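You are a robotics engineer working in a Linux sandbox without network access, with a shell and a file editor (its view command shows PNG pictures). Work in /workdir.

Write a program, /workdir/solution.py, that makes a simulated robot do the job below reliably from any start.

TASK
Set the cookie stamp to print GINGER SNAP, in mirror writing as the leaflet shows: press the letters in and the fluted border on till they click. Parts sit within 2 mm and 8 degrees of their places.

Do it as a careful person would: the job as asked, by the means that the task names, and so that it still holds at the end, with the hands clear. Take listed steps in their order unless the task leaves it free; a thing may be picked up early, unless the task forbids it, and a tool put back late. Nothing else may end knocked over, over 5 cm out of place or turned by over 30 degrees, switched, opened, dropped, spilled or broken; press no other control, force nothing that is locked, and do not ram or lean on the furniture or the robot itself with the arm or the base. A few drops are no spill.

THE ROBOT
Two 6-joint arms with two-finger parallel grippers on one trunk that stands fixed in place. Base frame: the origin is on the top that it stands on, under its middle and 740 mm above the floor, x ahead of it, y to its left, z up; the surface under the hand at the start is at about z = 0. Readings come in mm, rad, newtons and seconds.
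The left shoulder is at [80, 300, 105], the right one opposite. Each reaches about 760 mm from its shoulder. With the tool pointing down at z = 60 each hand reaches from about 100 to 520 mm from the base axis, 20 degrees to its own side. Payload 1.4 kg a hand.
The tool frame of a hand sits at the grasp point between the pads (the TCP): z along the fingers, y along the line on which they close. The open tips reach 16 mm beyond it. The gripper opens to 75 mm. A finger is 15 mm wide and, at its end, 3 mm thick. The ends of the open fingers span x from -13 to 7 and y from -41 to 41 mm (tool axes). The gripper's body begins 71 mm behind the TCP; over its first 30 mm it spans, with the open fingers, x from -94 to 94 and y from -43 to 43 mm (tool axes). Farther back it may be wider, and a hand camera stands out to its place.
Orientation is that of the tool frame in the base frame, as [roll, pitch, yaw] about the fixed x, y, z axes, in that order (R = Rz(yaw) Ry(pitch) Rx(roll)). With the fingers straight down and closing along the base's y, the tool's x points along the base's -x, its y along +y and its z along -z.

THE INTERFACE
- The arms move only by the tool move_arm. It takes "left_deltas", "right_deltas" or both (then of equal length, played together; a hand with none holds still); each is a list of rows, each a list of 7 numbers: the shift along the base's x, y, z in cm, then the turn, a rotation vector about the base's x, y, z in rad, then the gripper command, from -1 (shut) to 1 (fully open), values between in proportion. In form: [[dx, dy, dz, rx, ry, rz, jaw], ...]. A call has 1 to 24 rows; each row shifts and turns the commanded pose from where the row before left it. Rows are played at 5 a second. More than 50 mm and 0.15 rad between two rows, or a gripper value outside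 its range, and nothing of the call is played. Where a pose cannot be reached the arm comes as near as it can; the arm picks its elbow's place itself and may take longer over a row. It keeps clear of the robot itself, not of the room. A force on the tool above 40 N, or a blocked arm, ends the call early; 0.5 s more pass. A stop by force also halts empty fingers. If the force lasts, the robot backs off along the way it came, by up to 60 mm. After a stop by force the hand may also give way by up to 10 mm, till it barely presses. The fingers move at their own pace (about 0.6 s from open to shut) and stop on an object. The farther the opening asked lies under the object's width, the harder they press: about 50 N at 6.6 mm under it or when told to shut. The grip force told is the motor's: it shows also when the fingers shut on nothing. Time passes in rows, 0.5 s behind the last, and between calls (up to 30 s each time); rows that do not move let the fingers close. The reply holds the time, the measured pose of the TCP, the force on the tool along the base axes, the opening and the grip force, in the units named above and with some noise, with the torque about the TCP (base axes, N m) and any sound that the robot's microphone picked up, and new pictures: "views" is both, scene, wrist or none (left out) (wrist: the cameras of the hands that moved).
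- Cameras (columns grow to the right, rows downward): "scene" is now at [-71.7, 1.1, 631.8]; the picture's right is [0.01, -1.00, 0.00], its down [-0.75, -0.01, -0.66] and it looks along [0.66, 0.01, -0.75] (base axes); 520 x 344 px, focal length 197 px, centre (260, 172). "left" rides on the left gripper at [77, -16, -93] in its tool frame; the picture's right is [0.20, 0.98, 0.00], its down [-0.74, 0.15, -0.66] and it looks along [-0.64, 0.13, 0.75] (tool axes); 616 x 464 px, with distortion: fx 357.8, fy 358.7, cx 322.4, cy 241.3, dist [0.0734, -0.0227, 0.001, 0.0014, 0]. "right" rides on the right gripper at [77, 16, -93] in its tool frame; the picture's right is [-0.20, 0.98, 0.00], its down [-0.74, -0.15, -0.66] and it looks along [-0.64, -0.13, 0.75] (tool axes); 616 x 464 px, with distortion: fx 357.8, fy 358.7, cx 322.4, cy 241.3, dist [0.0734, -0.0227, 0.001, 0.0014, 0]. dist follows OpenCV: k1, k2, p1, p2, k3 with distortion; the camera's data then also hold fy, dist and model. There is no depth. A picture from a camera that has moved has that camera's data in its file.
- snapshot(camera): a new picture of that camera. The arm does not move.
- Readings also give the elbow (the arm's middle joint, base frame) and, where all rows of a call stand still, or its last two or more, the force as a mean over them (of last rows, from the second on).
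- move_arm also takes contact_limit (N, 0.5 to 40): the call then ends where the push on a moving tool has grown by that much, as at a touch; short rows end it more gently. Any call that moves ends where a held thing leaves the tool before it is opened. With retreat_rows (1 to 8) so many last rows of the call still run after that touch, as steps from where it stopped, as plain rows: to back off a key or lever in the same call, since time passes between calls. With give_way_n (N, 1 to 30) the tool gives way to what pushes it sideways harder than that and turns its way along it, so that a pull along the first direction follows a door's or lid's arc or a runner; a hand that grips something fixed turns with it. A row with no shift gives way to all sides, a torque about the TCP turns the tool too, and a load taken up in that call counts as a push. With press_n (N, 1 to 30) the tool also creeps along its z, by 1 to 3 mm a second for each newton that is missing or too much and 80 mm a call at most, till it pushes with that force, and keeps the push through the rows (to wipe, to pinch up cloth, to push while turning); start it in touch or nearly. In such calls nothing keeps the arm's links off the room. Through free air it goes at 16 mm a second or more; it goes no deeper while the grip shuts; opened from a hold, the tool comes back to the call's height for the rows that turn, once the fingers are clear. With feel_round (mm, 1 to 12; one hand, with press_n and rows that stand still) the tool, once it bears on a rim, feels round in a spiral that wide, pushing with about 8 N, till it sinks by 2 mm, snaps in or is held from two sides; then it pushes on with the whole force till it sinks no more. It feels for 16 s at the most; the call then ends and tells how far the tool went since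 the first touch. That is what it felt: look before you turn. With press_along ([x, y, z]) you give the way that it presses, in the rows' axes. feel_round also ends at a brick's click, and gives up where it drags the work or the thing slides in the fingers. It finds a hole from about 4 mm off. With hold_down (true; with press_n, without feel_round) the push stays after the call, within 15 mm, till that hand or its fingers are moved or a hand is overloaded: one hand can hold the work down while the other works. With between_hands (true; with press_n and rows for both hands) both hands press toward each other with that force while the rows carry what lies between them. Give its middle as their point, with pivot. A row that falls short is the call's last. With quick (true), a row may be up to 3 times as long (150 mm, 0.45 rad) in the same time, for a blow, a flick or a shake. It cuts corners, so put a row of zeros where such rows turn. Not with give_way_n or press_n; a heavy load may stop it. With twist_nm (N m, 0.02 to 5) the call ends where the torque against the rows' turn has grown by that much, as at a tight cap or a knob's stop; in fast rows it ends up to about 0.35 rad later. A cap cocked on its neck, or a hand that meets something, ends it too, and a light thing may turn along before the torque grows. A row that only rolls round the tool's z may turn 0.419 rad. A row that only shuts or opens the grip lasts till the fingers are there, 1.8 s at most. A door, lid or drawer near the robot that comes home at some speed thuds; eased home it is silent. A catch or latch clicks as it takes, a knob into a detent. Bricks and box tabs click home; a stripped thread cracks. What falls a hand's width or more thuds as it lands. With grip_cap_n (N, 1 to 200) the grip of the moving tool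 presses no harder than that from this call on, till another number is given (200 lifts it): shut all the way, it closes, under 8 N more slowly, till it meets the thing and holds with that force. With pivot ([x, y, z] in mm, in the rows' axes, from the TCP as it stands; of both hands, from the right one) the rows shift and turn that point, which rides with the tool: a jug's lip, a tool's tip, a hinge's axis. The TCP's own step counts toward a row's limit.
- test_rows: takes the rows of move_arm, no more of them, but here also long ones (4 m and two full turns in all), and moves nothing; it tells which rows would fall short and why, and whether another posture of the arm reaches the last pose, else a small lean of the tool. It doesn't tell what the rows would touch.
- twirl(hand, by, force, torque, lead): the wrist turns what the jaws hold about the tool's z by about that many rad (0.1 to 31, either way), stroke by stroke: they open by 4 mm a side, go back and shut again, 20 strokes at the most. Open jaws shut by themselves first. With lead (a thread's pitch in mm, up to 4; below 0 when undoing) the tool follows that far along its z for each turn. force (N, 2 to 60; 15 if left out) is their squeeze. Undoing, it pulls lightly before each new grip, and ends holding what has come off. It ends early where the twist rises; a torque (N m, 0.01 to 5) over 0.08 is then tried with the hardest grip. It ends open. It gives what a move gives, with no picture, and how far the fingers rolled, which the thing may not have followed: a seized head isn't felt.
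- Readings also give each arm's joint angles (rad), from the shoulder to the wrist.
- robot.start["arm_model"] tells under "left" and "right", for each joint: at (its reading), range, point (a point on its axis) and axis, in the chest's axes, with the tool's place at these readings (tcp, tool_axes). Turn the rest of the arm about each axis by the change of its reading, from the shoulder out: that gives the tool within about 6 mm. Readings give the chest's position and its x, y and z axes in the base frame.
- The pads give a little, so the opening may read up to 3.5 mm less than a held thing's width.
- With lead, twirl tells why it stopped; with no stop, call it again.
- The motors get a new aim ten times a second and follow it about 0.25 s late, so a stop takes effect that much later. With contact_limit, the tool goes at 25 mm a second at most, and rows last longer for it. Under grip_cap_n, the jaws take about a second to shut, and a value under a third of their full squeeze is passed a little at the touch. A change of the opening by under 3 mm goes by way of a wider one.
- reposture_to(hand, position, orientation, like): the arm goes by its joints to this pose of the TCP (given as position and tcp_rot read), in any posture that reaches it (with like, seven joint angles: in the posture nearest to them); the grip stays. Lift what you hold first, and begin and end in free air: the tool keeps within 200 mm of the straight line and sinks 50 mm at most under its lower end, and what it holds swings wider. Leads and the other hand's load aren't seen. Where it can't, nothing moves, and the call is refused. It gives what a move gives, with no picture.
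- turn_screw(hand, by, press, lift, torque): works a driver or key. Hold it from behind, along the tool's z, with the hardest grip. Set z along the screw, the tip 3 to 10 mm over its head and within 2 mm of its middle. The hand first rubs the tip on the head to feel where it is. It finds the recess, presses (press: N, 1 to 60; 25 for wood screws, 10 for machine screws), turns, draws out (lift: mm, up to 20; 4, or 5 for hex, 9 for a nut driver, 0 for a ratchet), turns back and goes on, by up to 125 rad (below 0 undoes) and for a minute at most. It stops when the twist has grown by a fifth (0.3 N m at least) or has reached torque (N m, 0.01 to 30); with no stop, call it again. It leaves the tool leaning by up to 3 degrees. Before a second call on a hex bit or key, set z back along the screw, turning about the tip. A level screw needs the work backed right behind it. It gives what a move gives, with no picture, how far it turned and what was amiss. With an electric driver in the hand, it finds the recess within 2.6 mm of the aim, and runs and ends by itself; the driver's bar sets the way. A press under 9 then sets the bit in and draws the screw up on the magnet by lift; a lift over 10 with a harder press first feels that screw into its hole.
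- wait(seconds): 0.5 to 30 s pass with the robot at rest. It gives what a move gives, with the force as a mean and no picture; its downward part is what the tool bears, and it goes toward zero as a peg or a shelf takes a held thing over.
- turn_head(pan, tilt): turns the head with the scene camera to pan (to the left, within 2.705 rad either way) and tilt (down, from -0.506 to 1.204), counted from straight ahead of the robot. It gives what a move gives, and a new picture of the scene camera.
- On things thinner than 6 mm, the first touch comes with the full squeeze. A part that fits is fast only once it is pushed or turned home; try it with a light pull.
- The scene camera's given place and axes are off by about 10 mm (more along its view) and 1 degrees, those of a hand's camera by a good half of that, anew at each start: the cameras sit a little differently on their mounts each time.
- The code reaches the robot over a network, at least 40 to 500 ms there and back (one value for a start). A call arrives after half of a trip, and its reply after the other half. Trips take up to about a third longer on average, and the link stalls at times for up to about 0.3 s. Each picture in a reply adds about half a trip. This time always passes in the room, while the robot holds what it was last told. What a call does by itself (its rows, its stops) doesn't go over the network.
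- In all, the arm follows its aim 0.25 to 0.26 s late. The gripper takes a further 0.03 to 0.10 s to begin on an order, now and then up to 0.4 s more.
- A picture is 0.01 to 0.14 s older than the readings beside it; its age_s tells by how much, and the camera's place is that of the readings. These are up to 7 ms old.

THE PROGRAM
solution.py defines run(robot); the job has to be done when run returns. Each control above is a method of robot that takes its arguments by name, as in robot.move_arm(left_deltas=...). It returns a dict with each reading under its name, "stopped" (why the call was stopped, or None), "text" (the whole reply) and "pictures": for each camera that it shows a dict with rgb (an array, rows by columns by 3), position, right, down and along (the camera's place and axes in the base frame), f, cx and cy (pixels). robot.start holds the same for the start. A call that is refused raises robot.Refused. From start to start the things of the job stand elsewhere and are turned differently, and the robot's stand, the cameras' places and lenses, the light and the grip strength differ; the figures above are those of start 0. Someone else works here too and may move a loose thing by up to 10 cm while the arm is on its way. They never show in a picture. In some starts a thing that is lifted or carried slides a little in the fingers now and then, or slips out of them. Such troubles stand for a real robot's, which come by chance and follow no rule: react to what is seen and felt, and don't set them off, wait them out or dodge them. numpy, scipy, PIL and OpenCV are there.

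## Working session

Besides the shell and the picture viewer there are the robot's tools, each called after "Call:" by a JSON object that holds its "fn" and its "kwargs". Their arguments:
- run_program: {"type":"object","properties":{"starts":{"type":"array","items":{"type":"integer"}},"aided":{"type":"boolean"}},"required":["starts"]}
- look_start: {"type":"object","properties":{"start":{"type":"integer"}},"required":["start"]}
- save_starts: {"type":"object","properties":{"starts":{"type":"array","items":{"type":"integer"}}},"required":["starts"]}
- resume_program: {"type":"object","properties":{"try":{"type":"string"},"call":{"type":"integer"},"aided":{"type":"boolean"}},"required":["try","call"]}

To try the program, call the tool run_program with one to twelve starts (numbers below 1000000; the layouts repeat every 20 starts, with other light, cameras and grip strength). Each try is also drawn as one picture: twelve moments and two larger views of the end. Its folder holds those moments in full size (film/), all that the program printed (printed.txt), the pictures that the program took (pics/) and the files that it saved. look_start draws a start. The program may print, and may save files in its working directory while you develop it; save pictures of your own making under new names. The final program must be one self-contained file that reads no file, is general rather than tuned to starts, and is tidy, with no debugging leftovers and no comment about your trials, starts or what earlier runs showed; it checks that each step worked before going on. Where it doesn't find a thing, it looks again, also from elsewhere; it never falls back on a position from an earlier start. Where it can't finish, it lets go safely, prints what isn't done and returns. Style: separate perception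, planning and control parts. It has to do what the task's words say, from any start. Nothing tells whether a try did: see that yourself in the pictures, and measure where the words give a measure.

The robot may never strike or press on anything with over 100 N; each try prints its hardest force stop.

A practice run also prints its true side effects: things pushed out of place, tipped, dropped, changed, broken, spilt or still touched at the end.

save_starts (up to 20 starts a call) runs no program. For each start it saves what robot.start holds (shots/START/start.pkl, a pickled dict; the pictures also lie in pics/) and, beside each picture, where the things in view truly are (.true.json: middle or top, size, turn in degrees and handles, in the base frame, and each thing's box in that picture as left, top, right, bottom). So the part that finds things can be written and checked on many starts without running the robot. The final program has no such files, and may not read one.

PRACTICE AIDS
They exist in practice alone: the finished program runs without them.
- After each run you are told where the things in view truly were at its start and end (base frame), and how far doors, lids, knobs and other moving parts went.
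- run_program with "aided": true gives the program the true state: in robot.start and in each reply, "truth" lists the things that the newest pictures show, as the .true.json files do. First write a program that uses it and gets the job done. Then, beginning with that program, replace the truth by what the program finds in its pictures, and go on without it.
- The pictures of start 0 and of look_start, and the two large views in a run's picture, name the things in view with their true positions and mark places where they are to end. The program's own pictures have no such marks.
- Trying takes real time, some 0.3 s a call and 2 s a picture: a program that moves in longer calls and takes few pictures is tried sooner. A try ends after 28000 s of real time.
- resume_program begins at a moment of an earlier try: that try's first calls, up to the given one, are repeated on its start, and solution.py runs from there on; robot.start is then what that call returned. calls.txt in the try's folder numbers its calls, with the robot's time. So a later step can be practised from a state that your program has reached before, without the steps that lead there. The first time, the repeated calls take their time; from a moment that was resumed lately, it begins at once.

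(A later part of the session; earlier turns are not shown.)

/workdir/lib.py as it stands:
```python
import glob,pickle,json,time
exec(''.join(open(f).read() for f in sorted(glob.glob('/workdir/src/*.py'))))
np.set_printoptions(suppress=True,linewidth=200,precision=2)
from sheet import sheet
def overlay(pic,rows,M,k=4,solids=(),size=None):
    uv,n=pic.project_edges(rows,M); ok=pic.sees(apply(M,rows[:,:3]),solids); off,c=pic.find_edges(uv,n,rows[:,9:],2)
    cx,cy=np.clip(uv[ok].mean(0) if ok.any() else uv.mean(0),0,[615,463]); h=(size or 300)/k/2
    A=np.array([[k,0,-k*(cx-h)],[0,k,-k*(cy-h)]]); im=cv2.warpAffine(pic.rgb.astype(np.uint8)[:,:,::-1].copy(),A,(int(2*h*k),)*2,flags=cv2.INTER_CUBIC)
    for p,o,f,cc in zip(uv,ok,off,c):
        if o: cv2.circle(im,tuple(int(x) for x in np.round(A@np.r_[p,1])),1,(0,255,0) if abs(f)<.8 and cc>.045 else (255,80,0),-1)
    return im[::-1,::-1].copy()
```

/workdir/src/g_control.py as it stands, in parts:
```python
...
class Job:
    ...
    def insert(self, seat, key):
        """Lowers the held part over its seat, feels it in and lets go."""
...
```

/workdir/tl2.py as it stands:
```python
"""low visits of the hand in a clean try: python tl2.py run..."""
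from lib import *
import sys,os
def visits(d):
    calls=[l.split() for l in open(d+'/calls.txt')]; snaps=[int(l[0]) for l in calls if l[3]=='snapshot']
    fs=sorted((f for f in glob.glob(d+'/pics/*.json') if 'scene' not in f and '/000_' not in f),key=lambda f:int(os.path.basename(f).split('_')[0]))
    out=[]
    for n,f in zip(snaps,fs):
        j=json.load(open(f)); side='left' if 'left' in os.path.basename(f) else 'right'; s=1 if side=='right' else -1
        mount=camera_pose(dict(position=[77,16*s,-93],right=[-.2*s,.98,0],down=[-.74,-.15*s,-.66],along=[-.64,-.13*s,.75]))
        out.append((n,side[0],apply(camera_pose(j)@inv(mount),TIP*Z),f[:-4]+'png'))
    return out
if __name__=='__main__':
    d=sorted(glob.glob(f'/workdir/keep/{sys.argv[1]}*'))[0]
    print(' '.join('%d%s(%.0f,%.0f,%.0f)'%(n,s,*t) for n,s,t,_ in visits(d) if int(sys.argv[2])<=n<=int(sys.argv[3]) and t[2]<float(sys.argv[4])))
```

Call:
{"fn": "run_program", "kwargs": {"starts": [5029,5049,5010,5011,5012,5013,5014,5015,5016,5017,5018,5019]}}

```text
start 5029: the program ran to its end; ended at 748 s after 555 calls; force stops 0; side effects: none; picture: runs/035_start5029/film.png
truly, at the start (base frame, mm): cookie stamp block middle [345.0, -10.0, 17.0], turned -90.0 degrees; letter g block middle [389.0, 377.0, 17.0], turned 121.0 degrees; letter i block middle [487.0, -215.0, 13.0], turned 125.0 degrees; letter n block middle [250.0, 106.0, 13.0], turned -120.0 degrees; letter e block middle [376.0, 333.0, 17.0], turned -107.0 degrees; letter r block middle [248.0, -270.0, 17.0], turned 41.0 degrees; letter s block middle [448.0, 270.0, 17.0], turned -5.0 degrees; letter n block middle [95.0, -159.0, 13.0], turned 113.0 degrees; letter a block middle [462.0, -26.0, 13.0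], turned -21.0 degrees; letter p block middle [485.0, 177.0, 13.0], turned -129.0 degrees; fluted border middle [367.0, -306.0, 18.0], turned -87.0 degrees; letter pan middle [315.0, 285.0, 6.0], turned -90.0 degrees; border pan middle [302.0, -310.0, 6.0], turned -91.0 degrees; cookie stamp leaflet middle [619.0, -25.0, 133.0], turned -89.0 degrees
truly, at the end (base frame, mm): cookie stamp block middle [345.0, -10.0, 17.0], turned -90.0 degrees; letter g block middle [364.0, 0.0, 37.0], turned -90.0 degrees; letter i block middle [364.0, -40.0, 37.0], turned -91.0 degrees; letter n block middle [364.0, -20.0, 37.0], turned -90.0 degrees; letter g block middle [364.0, -60.0, 37.0], turned -90.0 degrees; letter e block middle [364.0, 20.0, 37.0], turned -89.0 degrees; letter r block middle [364.0, 40.0, 37.0], turned -90.0 degrees; letter s block middle [326.0, -40.0, 37.0], turned -90.0 degrees; letter n block middle [326.0, -20.0, 37.0], turned 90.0 degrees; letter a block middle [326.0, 0.0, 37.0], turned -90.0 degrees; letter p block middle [326.0, 20.0, 37.0], turned -90.0 degrees; fluted border middle [345.0, -10.0, 36.0], turned -90.0 degrees; border pan middle [302.0, -310.0, 6.0], turned -91.0 degrees; letter pan middle [315.0, 285.0, 6.0], turned -90.0 degrees
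truly, parts that move: second window handle turns from 0 (shut) to 90 (open) degrees: 0 at the start, 0 to 0 on the way, 0 at the end
The stamp is set to GINGER SNAP.

start 5049: the program ran to its end; ended at 882 s after 579 calls; force stops 0; side effects: none; picture: runs/035_start5049/film.png
truly, at the start (base frame, mm): cookie stamp block middle [345.0, -10.0, 17.0], turned -90.0 degrees; letter g block middle [389.0, 377.0, 17.0], turned 121.0 degrees; letter i block middle [487.0, -215.0, 13.0], turned 125.0 degrees; letter n block middle [250.0, 106.0, 13.0], turned -120.0 degrees; letter e block middle [376.0, 333.0, 17.0], turned -107.0 degrees; letter r block middle [248.0, -270.0, 17.0], turned 41.0 degrees; letter s block middle [448.0, 270.0, 17.0], turned -5.0 degrees; letter n block middle [95.0, -159.0, 13.0], turned 113.0 degrees; letter a block middle [462.0, -26.0, 13.0], turned -21.0 degrees; letter p block middle [485.0, 177.0, 13.0], turned -129.0 degrees; fluted border middle [367.0, -306.0, 18.0], turned -87.0 degrees; letter pan middle [315.0, 285.0, 6.0], turned -90.0 degrees; border pan middle [302.0, -310.0, 6.0], turned -91.0 degrees; cookie stamp leaflet middle [619.0, -25.0, 133.0], turned -89.0 degrees
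truly, at the end (base frame, mm): cookie stamp block middle [345.0, -10.0, 17.0], turned -90.0 degrees; letter g block middle [364.0, -60.0, 37.0], turned -90.0 degrees; letter i block middle [364.0, -40.0, 37.0], turned -90.0 degrees; letter n block middle [364.0, -20.0, 37.0], turned -90.0 degrees; letter g block middle [364.0, 0.0, 37.0], turned -90.0 degrees; letter e block middle [364.0, 20.0, 37.0], turned -90.0 degrees; letter r block middle [364.0, 40.0, 37.0], turned -90.0 degrees; letter s block middle [326.0, -40.0, 37.0], turned -90.0 degrees; letter n block middle [326.0, -20.0, 37.0], turned 90.0 degrees; letter a block middle [326.0, 0.0, 37.0], turned -90.0 degrees; letter p block middle [326.0, 20.0, 37.0], turned -90.0 degrees; fluted border middle [345.0, -10.0, 36.0], turned -90.0 degrees; border pan middle [302.0, -310.0, 6.0], turned -91.0 degrees; letter pan middle [315.0, 285.0, 6.0], turned -90.0 degrees
truly, parts that move: second window handle turns from 0 (shut) to 90 (open) degrees: 0 at the start, 0 to 0 on the way, 0 at the end
Setback with G: it is not where it was.
The stamp is set to GINGER SNAP.

start 5010: the program ran to its end; ended at 914 s after 576 calls; force stops 0; side effects: none; picture: runs/035_start5010/film.png
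truly, at the start (base frame, mm): cookie stamp block middle [345.0, 90.0, 17.0], turned -90.0 degrees; letter g block middle [459.0, 204.0, 13.0], turned 88.0 degrees; letter i block middle [345.0, -58.0, 13.0], turned -67.0 degrees; letter n block middle [339.0, 383.0, 17.0], turned 44.0 degrees; letter g block middle [138.0, -118.0, 13.0], turned -170.0 degrees; letter e block middle [452.0, 432.0, 17.0], turned -42.0 degrees; letter r block middle [480.0, 25.0, 13.0], turned -118.0 degrees; letter s block middle [435.0, 384.0, 17.0], turned 114.0 degrees; letter n block middle [383.0, -100.0, 17.0], turned -62.0 degrees; letter a block middle [395.0, 283.0, 17.0], turned 82.0 degrees; letter p block middle [255.0, 209.0, 13.0], turned -167.0 degrees; fluted border middle [380.0, -200.0, 18.0], turned -86.0 degrees; letter pan middle [317.0, 390.0, 6.0], turned -91.0 degrees; border pan middle [315.0, -205.0, 6.0], turned -90.0 degrees; cookie stamp leaflet middle [610.0, 87.0, 133.0], turned -89.0 degrees
truly, at the end (base frame, mm): cookie stamp block middle [345.0, 90.0, 17.0], turned -90.0 degrees; letter g block middle [364.0, 40.0, 37.0], turned -90.0 degrees; letter i block middle [364.0, 60.0, 37.0], turned -90.0 degrees; letter n block middle [364.0, 80.0, 37.0], turned -90.0 degrees; letter g block middle [364.0, 100.0, 37.0], turned -90.0 degrees; letter e block middle [364.0, 120.0, 37.0], turned -90.0 degrees; letter r block middle [364.0, 140.0, 37.0], turned -90.0 degrees; letter s block middle [326.0, 60.0, 37.0], turned 90.0 degrees; letter n block middle [326.0, 80.0, 37.0], turned 90.0 degrees; letter a block middle [326.0, 100.0, 37.0], turned -90.0 degrees; letter p block middle [326.0, 120.0, 37.0], turned -90.0 degrees; fluted border middle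 [345.0, 90.0, 36.0], turned -90.0 degrees; letter pan middle [317.0, 390.0, 6.0], turned -91.0 degrees; border pan middle [315.0, -205.0, 6.0], turned -90.0 degrees
Setback with border: it does not go in.
The stamp is set to GINGER SNAP.

start 5011: the program ran to its end; ended at 821 s after 616 calls; force stops 0; side effects: none; picture: runs/035_start5011/film.png
truly, at the start (base frame, mm): cookie stamp block middle [345.0, -110.0, 17.0], turned -90.0 degrees; letter g block middle [384.0, 39.0, 13.0], turned 91.0 degrees; letter i block middle [122.0, -447.0, 13.0], turned -119.0 degrees; letter n block middle [462.0, -12.0, 13.0], turned 72.0 degrees; letter e block middle [425.0, 211.0, 17.0], turned 66.0 degrees; letter r block middle [474.0, -90.0, 13.0], turned -66.0 degrees; letter s block middle [380.0, 204.0, 17.0], turned -89.0 degrees; letter n block middle [235.0, -356.0, 17.0], turned 158.0 degrees; letter a block middle [340.0, 124.0, 17.0], turned -157.0 degrees; letter p block middle [150.0, 17.0, 13.0], turned -106.0 degrees; fluted border middle [376.0, -455.0, 18.0], turned -177.0 degrees; letter pan middle [318.0, 205.0, 6.0], turned -90.0 degrees; border pan middle [337.0, -414.0, 6.0], turned -87.0 degrees; cookie stamp leaflet middle [611.0, -113.0, 133.0], turned -89.0 degrees
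truly, at the end (base frame, mm): cookie stamp block middle [345.0, -110.0, 17.0], turned -90.0 degrees; letter g block middle [364.0, -160.0, 37.0], turned -90.0 degrees; letter i block middle [364.0, -140.0, 37.0], turned -90.0 degrees; letter n block middle [364.0, -120.0, 37.0], turned 90.0 degrees; letter g block middle [364.0, -100.0, 37.0], turned -90.0 degrees; letter e block middle [364.0, -80.0, 37.0], turned -90.0 degrees; letter r block middle [364.0, -60.0, 37.0], turned -90.0 degrees; letter s block middle [326.0, -140.0, 37.0], turned -89.0 degrees; letter n block middle [326.0, -120.0, 37.0], turned -90.0 degrees; letter a block middle [326.0, -100.0, 37.0], turned -91.0 degrees; letter p block middle [326.0, -80.0, 37.0], turned -90.0 degrees; fluted border middle [345.0, -110.0, 36.0], turned -90.0 degrees; border pan middle [337.0, -414.0, 6.0], turned -87.0 degrees; letter pan middle [318.0, 205.0, 6.0], turned -90.0 degrees
The stamp is set to GINGER SNAP.

start 5012: the program ran to its end; ended at 709 s after 537 calls; force stops 0; side effects: none; picture: runs/035_start5012/film.png
truly, at the start (base frame, mm): cookie stamp block middle [376.0, -94.0, 17.0], turned -90.0 degrees; letter g block middle [376.0, 256.0, 17.0], turned -46.0 degrees; letter i block middle [170.0, -253.0, 13.0], turned 155.0 degrees; letter n block middle [484.0, 17.0, 13.0], turned 31.0 degrees; letter e block middle [495.0, 80.0, 13.0], turned -153.0 degrees; letter r block middle [488.0, -234.0, 13.0], turned -117.0 degrees; letter s block middle [280.0, 3.0, 13.0], turned 18.0 degrees; letter n block middle [426.0, -222.0, 13.0], turned -116.0 degrees; letter a block middle [375.0, 208.0, 17.0], turned -113.0 degrees; letter p block middle [463.0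, -27.0, 13.0], turned 22.0 degrees; fluted border middle [393.0, -453.0, 18.0], turned -92.0 degrees; letter pan middle [315.0, 185.0, 6.0], turned -90.0 degrees; border pan middle [328.0, -451.0, 6.0], turned -96.0 degrees; cookie stamp leaflet middle [621.0, -114.0, 133.0], turned -90.0 degrees
truly, at the end (base frame, mm): cookie stamp block middle [377.0, -95.0, 17.0], turned -90.0 degrees; letter g block middle [396.0, -85.0, 37.0], turned -89.0 degrees; letter i block middle [396.0, -125.0, 37.0], turned 90.0 degrees; letter n block middle [358.0, -104.0, 37.0], turned 89.0 degrees; letter g block middle [395.0, -145.0, 37.0], turned -90.0 degrees; letter e block middle [396.0, -65.0, 37.0], turned -90.0 degrees; letter r block middle [396.0, -45.0, 37.0], turned -90.0 degrees; letter s block middle [358.0, -124.0, 37.0], turned 90.0 degrees; letter n block middle [396.0, -105.0, 37.0], turned -90.0 degrees; letter a block middle [358.0, -84.0, 37.0], turned -90.0 degrees; letter p block middle [358.0, -64.0, 37.0], turned -90.0 degrees; fluted border middle [377.0, -95.0, 36.0], turned -90.0 degrees; border pan middle [328.0, -451.0, 6.0], turned -96.0 degrees; letter pan middle [315.0, 185.0, 6.0], turned -90.0 degrees
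Setback with E: it lies otherwise than thought.
The stamp is set to GINGER SNAP.

start 5013: the program ran to its end; ended at 853 s after 497 calls; force stops 0; side effects: none; picture: runs/035_start5013/film.png
truly, at the start (base frame, mm): cookie stamp block middle [345.0, 140.0, 17.0], turned -90.0 degrees; letter i block middle [184.0, -170.0, 17.0], turned 73.0 degrees; letter n block middle [422.0, 285.0, 13.0], turned -174.0 degrees; letter g block middle [237.0, -60.0, 17.0], turned 58.0 degrees; letter e block middle [453.0, 143.0, 13.0], turned 159.0 degrees; letter r block middle [408.0, 18.0, 13.0], turned 114.0 degrees; letter s block middle [432.0, 438.0, 17.0], turned 109.0 degrees; letter n block middle [437.0, 65.0, 13.0], turned 133.0 degrees; letter a block middle [442.0, 529.0, 17.0], turned 81.0 degrees; letter p block middle [410.0, 343.0, 17.0], turned -178.0 degrees; fluted border middle [315.0, -189.0, 18.0], turned -103.0 degrees; letter pan middle [315.0, 435.0, 6.0], turned -90.0 degrees; border pan middle [315.0, -155.0, 6.0], turned -90.0 degrees; cookie stamp leaflet middle [592.0, 140.0, 133.0], turned -87.0 degrees
truly, at the end (base frame, mm): cookie stamp block middle [345.0, 140.0, 17.0], turned -90.0 degrees; letter g block middle [365.0, 90.0, 37.0], turned -90.0 degrees; letter i block middle [364.0, 110.0, 37.0], turned 90.0 degrees; letter n block middle [326.0, 130.0, 37.0], turned 90.0 degrees; letter g block middle [364.0, 150.0, 37.0], turned -90.0 degrees; letter e block middle [364.0, 170.0, 37.0], turned -89.0 degrees; letter r block middle [364.0, 190.0, 37.0], turned -90.0 degrees; letter s block middle [326.0, 110.0, 37.0], turned 90.0 degrees; letter n block middle [364.0, 130.0, 37.0], turned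 91.0 degrees; letter a block middle [326.0, 150.0, 37.0], turned -90.0 degrees; letter p block middle [326.0, 170.0, 37.0], turned -90.0 degrees; fluted border middle [345.0, 140.0, 36.0], turned -90.0 degrees; letter pan middle [315.0, 435.0, 6.0], turned -90.0 degrees; border pan middle [315.0, -155.0, 6.0], turned -90.0 degrees
truly, parts that move: second window handle turns from 0 (shut) to 90 (open) degrees: 0 at the start, 0 to 0 on the way, 0 at the end
The stamp is set to GINGER SNAP.

start 5014: the program ran to its end; ended at 878 s after 585 calls; force stops 0; side effects: none; picture: runs/035_start5014/film.png
truly, at the start (base frame, mm): cookie stamp block middle [345.0, -10.0, 17.0], turned -90.0 degrees; letter g block middle [219.0, 58.0, 13.0], turned -175.0 degrees; letter i block middle [196.0, -296.0, 17.0], turned 114.0 degrees; letter n block middle [324.0, 386.0, 17.0], turned 124.0 degrees; letter g block middle [302.0, -262.0, 17.0], turned -4.0 degrees; letter e block middle [509.0, 271.0, 13.0], turned -62.0 degrees; letter r block middle [247.0, -365.0, 17.0], turned -54.0 degrees; letter s block middle [353.0, 114.0, 13.0], turned 64.0 degrees; letter n block middle [433.0, -133.0, 13.0], turned -125.0 degrees; letter a block middle [465.0, -23.0, 13.0], turned -169.0 degrees; letter p block middle [417.0, 225.0, 17.0], turned 100.0 degrees; fluted border middle [370.0, -286.0, 18.0], turned -83.0 degrees; border pan middle [305.0, -294.0, 6.0], turned -87.0 degrees; letter pan middle [304.0, 297.0, 6.0], turned -89.0 degrees; cookie stamp leaflet middle [593.0, -62.0, 133.0], turned -91.0 degrees
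truly, at the end (base frame, mm): cookie stamp block middle [345.0, -10.0, 17.0], turned -90.0 degrees; letter g block middle [364.0, -60.0, 37.0], turned -90.0 degrees; letter i block middle [364.0, -40.0, 37.0], turned 90.0 degrees; letter n block middle [326.0, -20.0, 37.0], turned 90.0 degrees; letter g block middle [364.0, 0.0, 37.0], turned -89.0 degrees; letter e block middle [364.0, 20.0, 37.0], turned -90.0 degrees; letter r block middle [364.0, 40.0, 37.0], turned -90.0 degrees; letter s block middle [326.0, -40.0, 37.0], turned -89.0 degrees; letter n block middle [364.0, -20.0, 37.0], turned -90.0 degrees; letter a block middle [326.0, 0.0, 37.0], turned -90.0 degrees; letter p block middle [326.0, 20.0, 37.0], turned -90.0 degrees; fluted border middle [345.0, -10.0, 36.0], turned -90.0 degrees; letter pan middle [304.0, 297.0, 6.0], turned -89.0 degrees; border pan middle [305.0, -294.0, 6.0], turned -87.0 degrees
truly, parts that move: second window handle turns from 0 (shut) to 90 (open) degrees: 0 at the start, 0 to 0 on the way, 0 at the end
The stamp is set to GINGER SNAP.

start 5015: the program ran to its end; ended at 885 s after 572 calls; force stops 0; side effects: none; picture: runs/035_start5015/film.png
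truly, at the start (base frame, mm): cookie stamp block middle [395.0, 40.0, 17.0], turned -90.0 degrees; letter g block middle [482.0, 156.0, 13.0], turned -45.0 degrees; letter i block middle [555.0, -129.0, 14.0], turned 116.0 degrees; letter n block middle [395.0, 243.0, 17.0], turned -106.0 degrees; letter g block middle [322.0, -252.0, 17.0], turned 157.0 degrees; letter e block middle [379.0, 171.0, 13.0], turned 124.0 degrees; letter r block middle [470.0, -153.0, 17.0], turned -174.0 degrees; letter s block middle [444.0, 446.0, 17.0], turned 78.0 degrees; letter n block middle [391.0, -357.0, 17.0], turned 124.0 degrees; letter a block middle [453.0, 318.0, 17.0], turned 63.0 degrees; letter p block middle [475.0, 265.0, 17.0], turned 154.0 degrees; fluted border middle [442.0, -254.0, 18.0], turned -85.0 degrees; border pan middle [377.0, -260.0, 6.0], turned -89.0 degrees; letter pan middle [357.0, 342.0, 6.0], turned -90.0 degrees; cookie stamp leaflet middle [664.0, 28.0, 133.0], turned -90.0 degrees
truly, at the end (base frame, mm): cookie stamp block middle [395.0, 40.0, 17.0], turned -90.0 degrees; letter g block middle [414.0, 50.0, 37.0], turned -89.0 degrees; letter i block middle [414.0, 10.0, 37.0], turned 90.0 degrees; letter n block middle [414.0, 30.0, 37.0], turned 90.0 degrees; letter g block middle [414.0, -10.0, 37.0], turned -91.0 degrees; letter e block middle [414.0, 70.0, 37.0], turned -89.0 degrees; letter r block middle [414.0, 90.0, 37.0], turned -90.0 degrees; letter s block middle [376.0, 10.0, 37.0], turned -90.0 degrees; letter n block middle [376.0, 30.0, 37.0], turned -90.0 degrees; letter a block middle [376.0, 50.0, 37.0], turned -89.0 degrees; letter p block middle [376.0, 70.0, 37.0], turned -90.0 degrees; fluted border middle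 [395.0, 40.0, 36.0], turned -90.0 degrees; letter pan middle [357.0, 342.0, 6.0], turned -90.0 degrees; border pan middle [377.0, -259.0, 6.0], turned -89.0 degrees
Setback with I: it slipped out of the fingers.
Setback with I: it has moved.
Setback with I: it lies otherwise than thought.
The stamp is set to GINGER SNAP.

start 5016: the program ran to its end; ended at 850 s after 542 calls; force stops 0; side effects: none; picture: runs/035_start5016/film.png
truly, at the start (base frame, mm): cookie stamp block middle [395.0, -160.0, 17.0], turned -90.0 degrees; letter g block middle [534.0, 172.0, 8.0], turned -176.0 degrees; letter n block middle [400.0, 239.0, 17.0], turned -69.0 degrees; letter g block middle [235.0, -513.0, 17.0], turned -53.0 degrees; letter e block middle [390.0, 56.0, 17.0], turned 160.0 degrees; letter r block middle [220.0, -244.0, 13.0], turned 100.0 degrees; letter s block middle [392.0, 134.0, 17.0], turned 6.0 degrees; letter n block middle [161.0, -534.0, 13.0], turned -143.0 degrees; letter a block middle [467.0, 246.0, 17.0], turned -41.0 degrees; letter p block middle [244.0, -119.0, 13.0], turned 103.0 degrees; fluted border middle [432.0, -472.0, 18.0], turned -90.0 degrees; letter pan middle [355.0, 135.0, 6.0], turned -85.0 degrees; border pan middle [367.0, -473.0, 6.0], turned -94.0 degrees; cookie stamp leaflet middle [656.0, -239.0, 133.0], turned -94.0 degrees
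truly, at the end (base frame, mm): cookie stamp block middle [395.0, -160.0, 17.0], turned -90.0 degrees; letter g block middle [414.0, -150.0, 37.0], turned -90.0 degrees; letter i block middle [414.0, -190.0, 37.0], turned 89.0 degrees; letter n block middle [376.0, -170.0, 37.0], turned -90.0 degrees; letter g block middle [414.0, -210.0, 37.0], turned -90.0 degrees; letter e block middle [414.0, -130.0, 37.0], turned -90.0 degrees; letter r block middle [414.0, -110.0, 37.0], turned -90.0 degrees; letter s block middle [376.0, -190.0, 37.0], turned 90.0 degrees; letter n block middle [414.0, -170.0, 37.0], turned -91.0 degrees; letter a block middle [376.0, -150.0, 37.0], turned -91.0 degrees; letter p block middle [376.0, -130.0, 37.0], turned -90.0 degrees; fluted border middle [395.0, -160.0, 36.0], turned -90.0 degrees; border pan middle [367.0, -473.0, 6.0], turned -94.0 degrees; letter pan middle [355.0, 135.0, 6.0], turned -85.0 degrees
truly, parts that move: second window handle turns from 0 (shut) to 90 (open) degrees: 0 at the start, 0 to 0 on the way, 0 at the end
Setback with G: it is not where it was.
Setback with G: it is not where it was.
Setback with G: the fingers do not get round it.
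Setback with A: it does not go in.
The stamp is set to GINGER SNAP.

start 5017: the program ran to its end; ended at 842 s after 604 calls; force stops 0; side effects: none; picture: runs/035_start5017/film.png
truly, at the start (base frame, mm): cookie stamp block middle [395.0, 40.0, 17.0], turned -90.0 degrees; letter g block middle [445.0, 326.0, 17.0], turned 90.0 degrees; letter i block middle [105.0, -173.0, 13.0], turned -94.0 degrees; letter n block middle [216.0, 162.0, 13.0], turned -52.0 degrees; letter g block middle [451.0, -82.0, 13.0], turned -21.0 degrees; letter e block middle [489.0, 363.0, 17.0], turned -105.0 degrees; letter r block middle [240.0, -177.0, 17.0], turned 4.0 degrees; letter s block middle [433.0, 150.0, 13.0], turned 168.0 degrees; letter n block middle [330.0, -242.0, 17.0], turned -100.0 degrees; letter a block middle [504.0, 116.0, 13.0], turned -64.0 degrees; letter p block middle [506.0, 49.0, 13.0], turned -145.0 degrees; fluted border middle [435.0, -255.0, 18.0], turned -87.0 degrees; border pan middle [370.0, -259.0, 6.0], turned -91.0 degrees; letter pan middle [356.0, 360.0, 6.0], turned -88.0 degrees; cookie stamp leaflet middle [653.0, -10.0, 133.0], turned -94.0 degrees
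truly, at the end (base frame, mm): cookie stamp block middle [395.0, 40.0, 17.0], turned -90.0 degrees; letter g block middle [414.0, -10.0, 37.0], turned -90.0 degrees; letter i block middle [414.0, 10.0, 37.0], turned -90.0 degrees; letter n block middle [376.0, 30.0, 37.0], turned -90.0 degrees; letter g block middle [414.0, 50.0, 37.0], turned -90.0 degrees; letter e block middle [414.0, 70.0, 37.0], turned -90.0 degrees; letter r block middle [414.0, 90.0, 37.0], turned -90.0 degrees; letter s block middle [376.0, 10.0, 37.0], turned 89.0 degrees; letter n block middle [414.0, 30.0, 37.0], turned -90.0 degrees; letter a block middle [376.0, 50.0, 37.0], turned -90.0 degrees; letter p block middle [376.0, 70.0, 37.0], turned -90.0 degrees; fluted border middle [395.0, 40.0, 36.0], turned -90.0 degrees; letter pan middle [356.0, 360.0, 6.0], turned -88.0 degrees; border pan middle [370.0, -259.0, 6.0], turned -91.0 degrees
Setback with S: it is not where it was.
The stamp is set to GINGER SNAP.

start 5018: the program ran to its end; ended at 803 s after 505 calls; force stops 0; side effects: none; picture: runs/035_start5018/film.png
truly, at the start (base frame, mm): cookie stamp block middle [395.0, -60.0, 17.0], turned -90.0 degrees; letter g block middle [429.0, 155.0, 17.0], turned 62.0 degrees; letter i block middle [260.0, -355.0, 17.0], turned -67.0 degrees; letter n block middle [539.0, 285.0, 13.0], turned -122.0 degrees; letter g block middle [482.0, -91.0, 13.0], turned -38.0 degrees; letter e block middle [476.0, 0.0, 13.0], turned 160.0 degrees; letter s block middle [477.0, 110.0, 13.0], turned -3.0 degrees; letter n block middle [236.0, -289.0, 17.0], turned 86.0 degrees; letter a block middle [242.0, 59.0, 13.0], turned -57.0 degrees; letter p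 block middle [509.0, 169.0, 17.0], turned -71.0 degrees; fluted border middle [425.0, -382.0, 18.0], turned -111.0 degrees; letter pan middle [360.0, 238.0, 6.0], turned -80.0 degrees; border pan middle [363.0, -360.0, 6.0], turned -90.0 degrees; cookie stamp leaflet middle [662.0, -63.0, 133.0], turned -88.0 degrees
truly, at the end (base frame, mm): cookie stamp block middle [395.0, -60.0, 17.0], turned -90.0 degrees; letter g block middle [414.0, -50.0, 37.0], turned -89.0 degrees; letter i block middle [414.0, -90.0, 37.0], turned 91.0 degrees; letter n block middle [376.0, -70.0, 37.0], turned 90.0 degrees; letter g block middle [414.0, -110.0, 37.0], turned -90.0 degrees; letter e block middle [414.0, -30.0, 37.0], turned -90.0 degrees; letter r block middle [414.0, -10.0, 37.0], turned -90.0 degrees; letter s block middle [376.0, -90.0, 37.0], turned -90.0 degrees; letter n block middle [414.0, -70.0, 37.0], turned 90.0 degrees; letter a block middle [376.0, -50.0, 37.0], turned -90.0 degrees; letter p block middle [376.0, -30.0, 37.0], turned -90.0 degrees; fluted border middle [395.0, -60.0, 36.0], turned -90.0 degrees; border pan middle [363.0, -360.0, 6.0], turned -90.0 degrees; letter pan middle [363.0, 238.0, 6.0], turned -80.0 degrees
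Setback with I: it is not where it was.
The stamp is set to GINGER SNAP.

start 5019: the program ran to its end; ended at 770 s after 549 calls; force stops 0; side effects: none; picture: runs/035_start5019/film.png
truly, at the start (base frame, mm): cookie stamp block middle [345.0, 140.0, 17.0], turned -90.0 degrees; letter i block middle [351.0, -65.0, 17.0], turned 33.0 degrees; letter n block middle [541.0, 370.0, 13.0], turned 2.0 degrees; letter g block middle [198.0, -127.0, 17.0], turned 77.0 degrees; letter e block middle [368.0, 287.0, 13.0], turned -118.0 degrees; letter r block middle [188.0, -209.0, 17.0], turned -38.0 degrees; letter s block middle [430.0, 204.0, 13.0], turned 164.0 degrees; letter n block middle [404.0, 7.0, 13.0], turned 97.0 degrees; letter a block middle [588.0, 386.0, 13.0], turned 152.0 degrees; letter p block middle [383.0, 350.0, 17.0], turned -163.0 degrees; fluted border middle [385.0, -168.0, 18.0], turned -91.0 degrees; border pan middle [320.0, -167.0, 6.0], turned -95.0 degrees; letter pan middle [315.0, 435.0, 6.0], turned -90.0 degrees; cookie stamp leaflet middle [605.0, 29.0, 133.0], turned -91.0 degrees
truly, at the end (base frame, mm): cookie stamp block middle [345.0, 140.0, 17.0], turned -90.0 degrees; letter g block middle [364.0, 90.0, 37.0], turned -90.0 degrees; letter i block middle [364.0, 110.0, 37.0], turned -90.0 degrees; letter n block middle [326.0, 130.0, 37.0], turned -89.0 degrees; letter g block middle [364.0, 150.0, 37.0], turned -90.0 degrees; letter e block middle [364.0, 170.0, 37.0], turned -90.0 degrees; letter r block middle [364.0, 190.0, 37.0], turned -90.0 degrees; letter s block middle [326.0, 110.0, 37.0], turned 90.0 degrees; letter n block middle [364.0, 130.0, 37.0], turned 90.0 degrees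; letter a block middle [326.0, 150.0, 37.0], turned -90.0 degrees; letter p block middle [326.0, 170.0, 37.0], turned -91.0 degrees; fluted border middle [345.0, 140.0, 36.0], turned -90.0 degrees; letter pan middle [315.0, 435.0, 6.0], turned -90.0 degrees; border pan middle [320.0, -167.0, 6.0], turned -95.0 degrees
truly, parts that move: second window handle turns from 0 (shut) to 90 (open) degrees: 0 at the start, 0 to 0 on the way, 0 at the end
Setback with S: it is not where it was.
The stamp is set to GINGER SNAP.
```

```bash
cd /workdir && cp -r runs/035_* keep/ && python - <<'E'
import cv2,sys
sys.path.insert(0,'/workdir')
from tl2 import *
ims=[]
for s in (5015,5016,5010,5019):
    V=[v for v in visits(f'keep/035_start{s}') if v[2][2]>75]
    ims.append(cv2.imread(V[-1][3])[::-1,::-1]); print(s,V[-1][:3])
cv2.imwrite('tmp/a.png',np.vstack([np.hstack(ims[:2]),np.hstack(ims[2:])]))
E
```

```text
5015 (562, 'l', array([399.39,  32.67,  97.32]))
5016 (531, 'r', array([ 396.97, -153.28,   97.16]))
5010 (565, 'l', array([341.11,  74.02,  97.45]))
5019 (539, 'l', array([344.  , 119.22,  95.97]))
```

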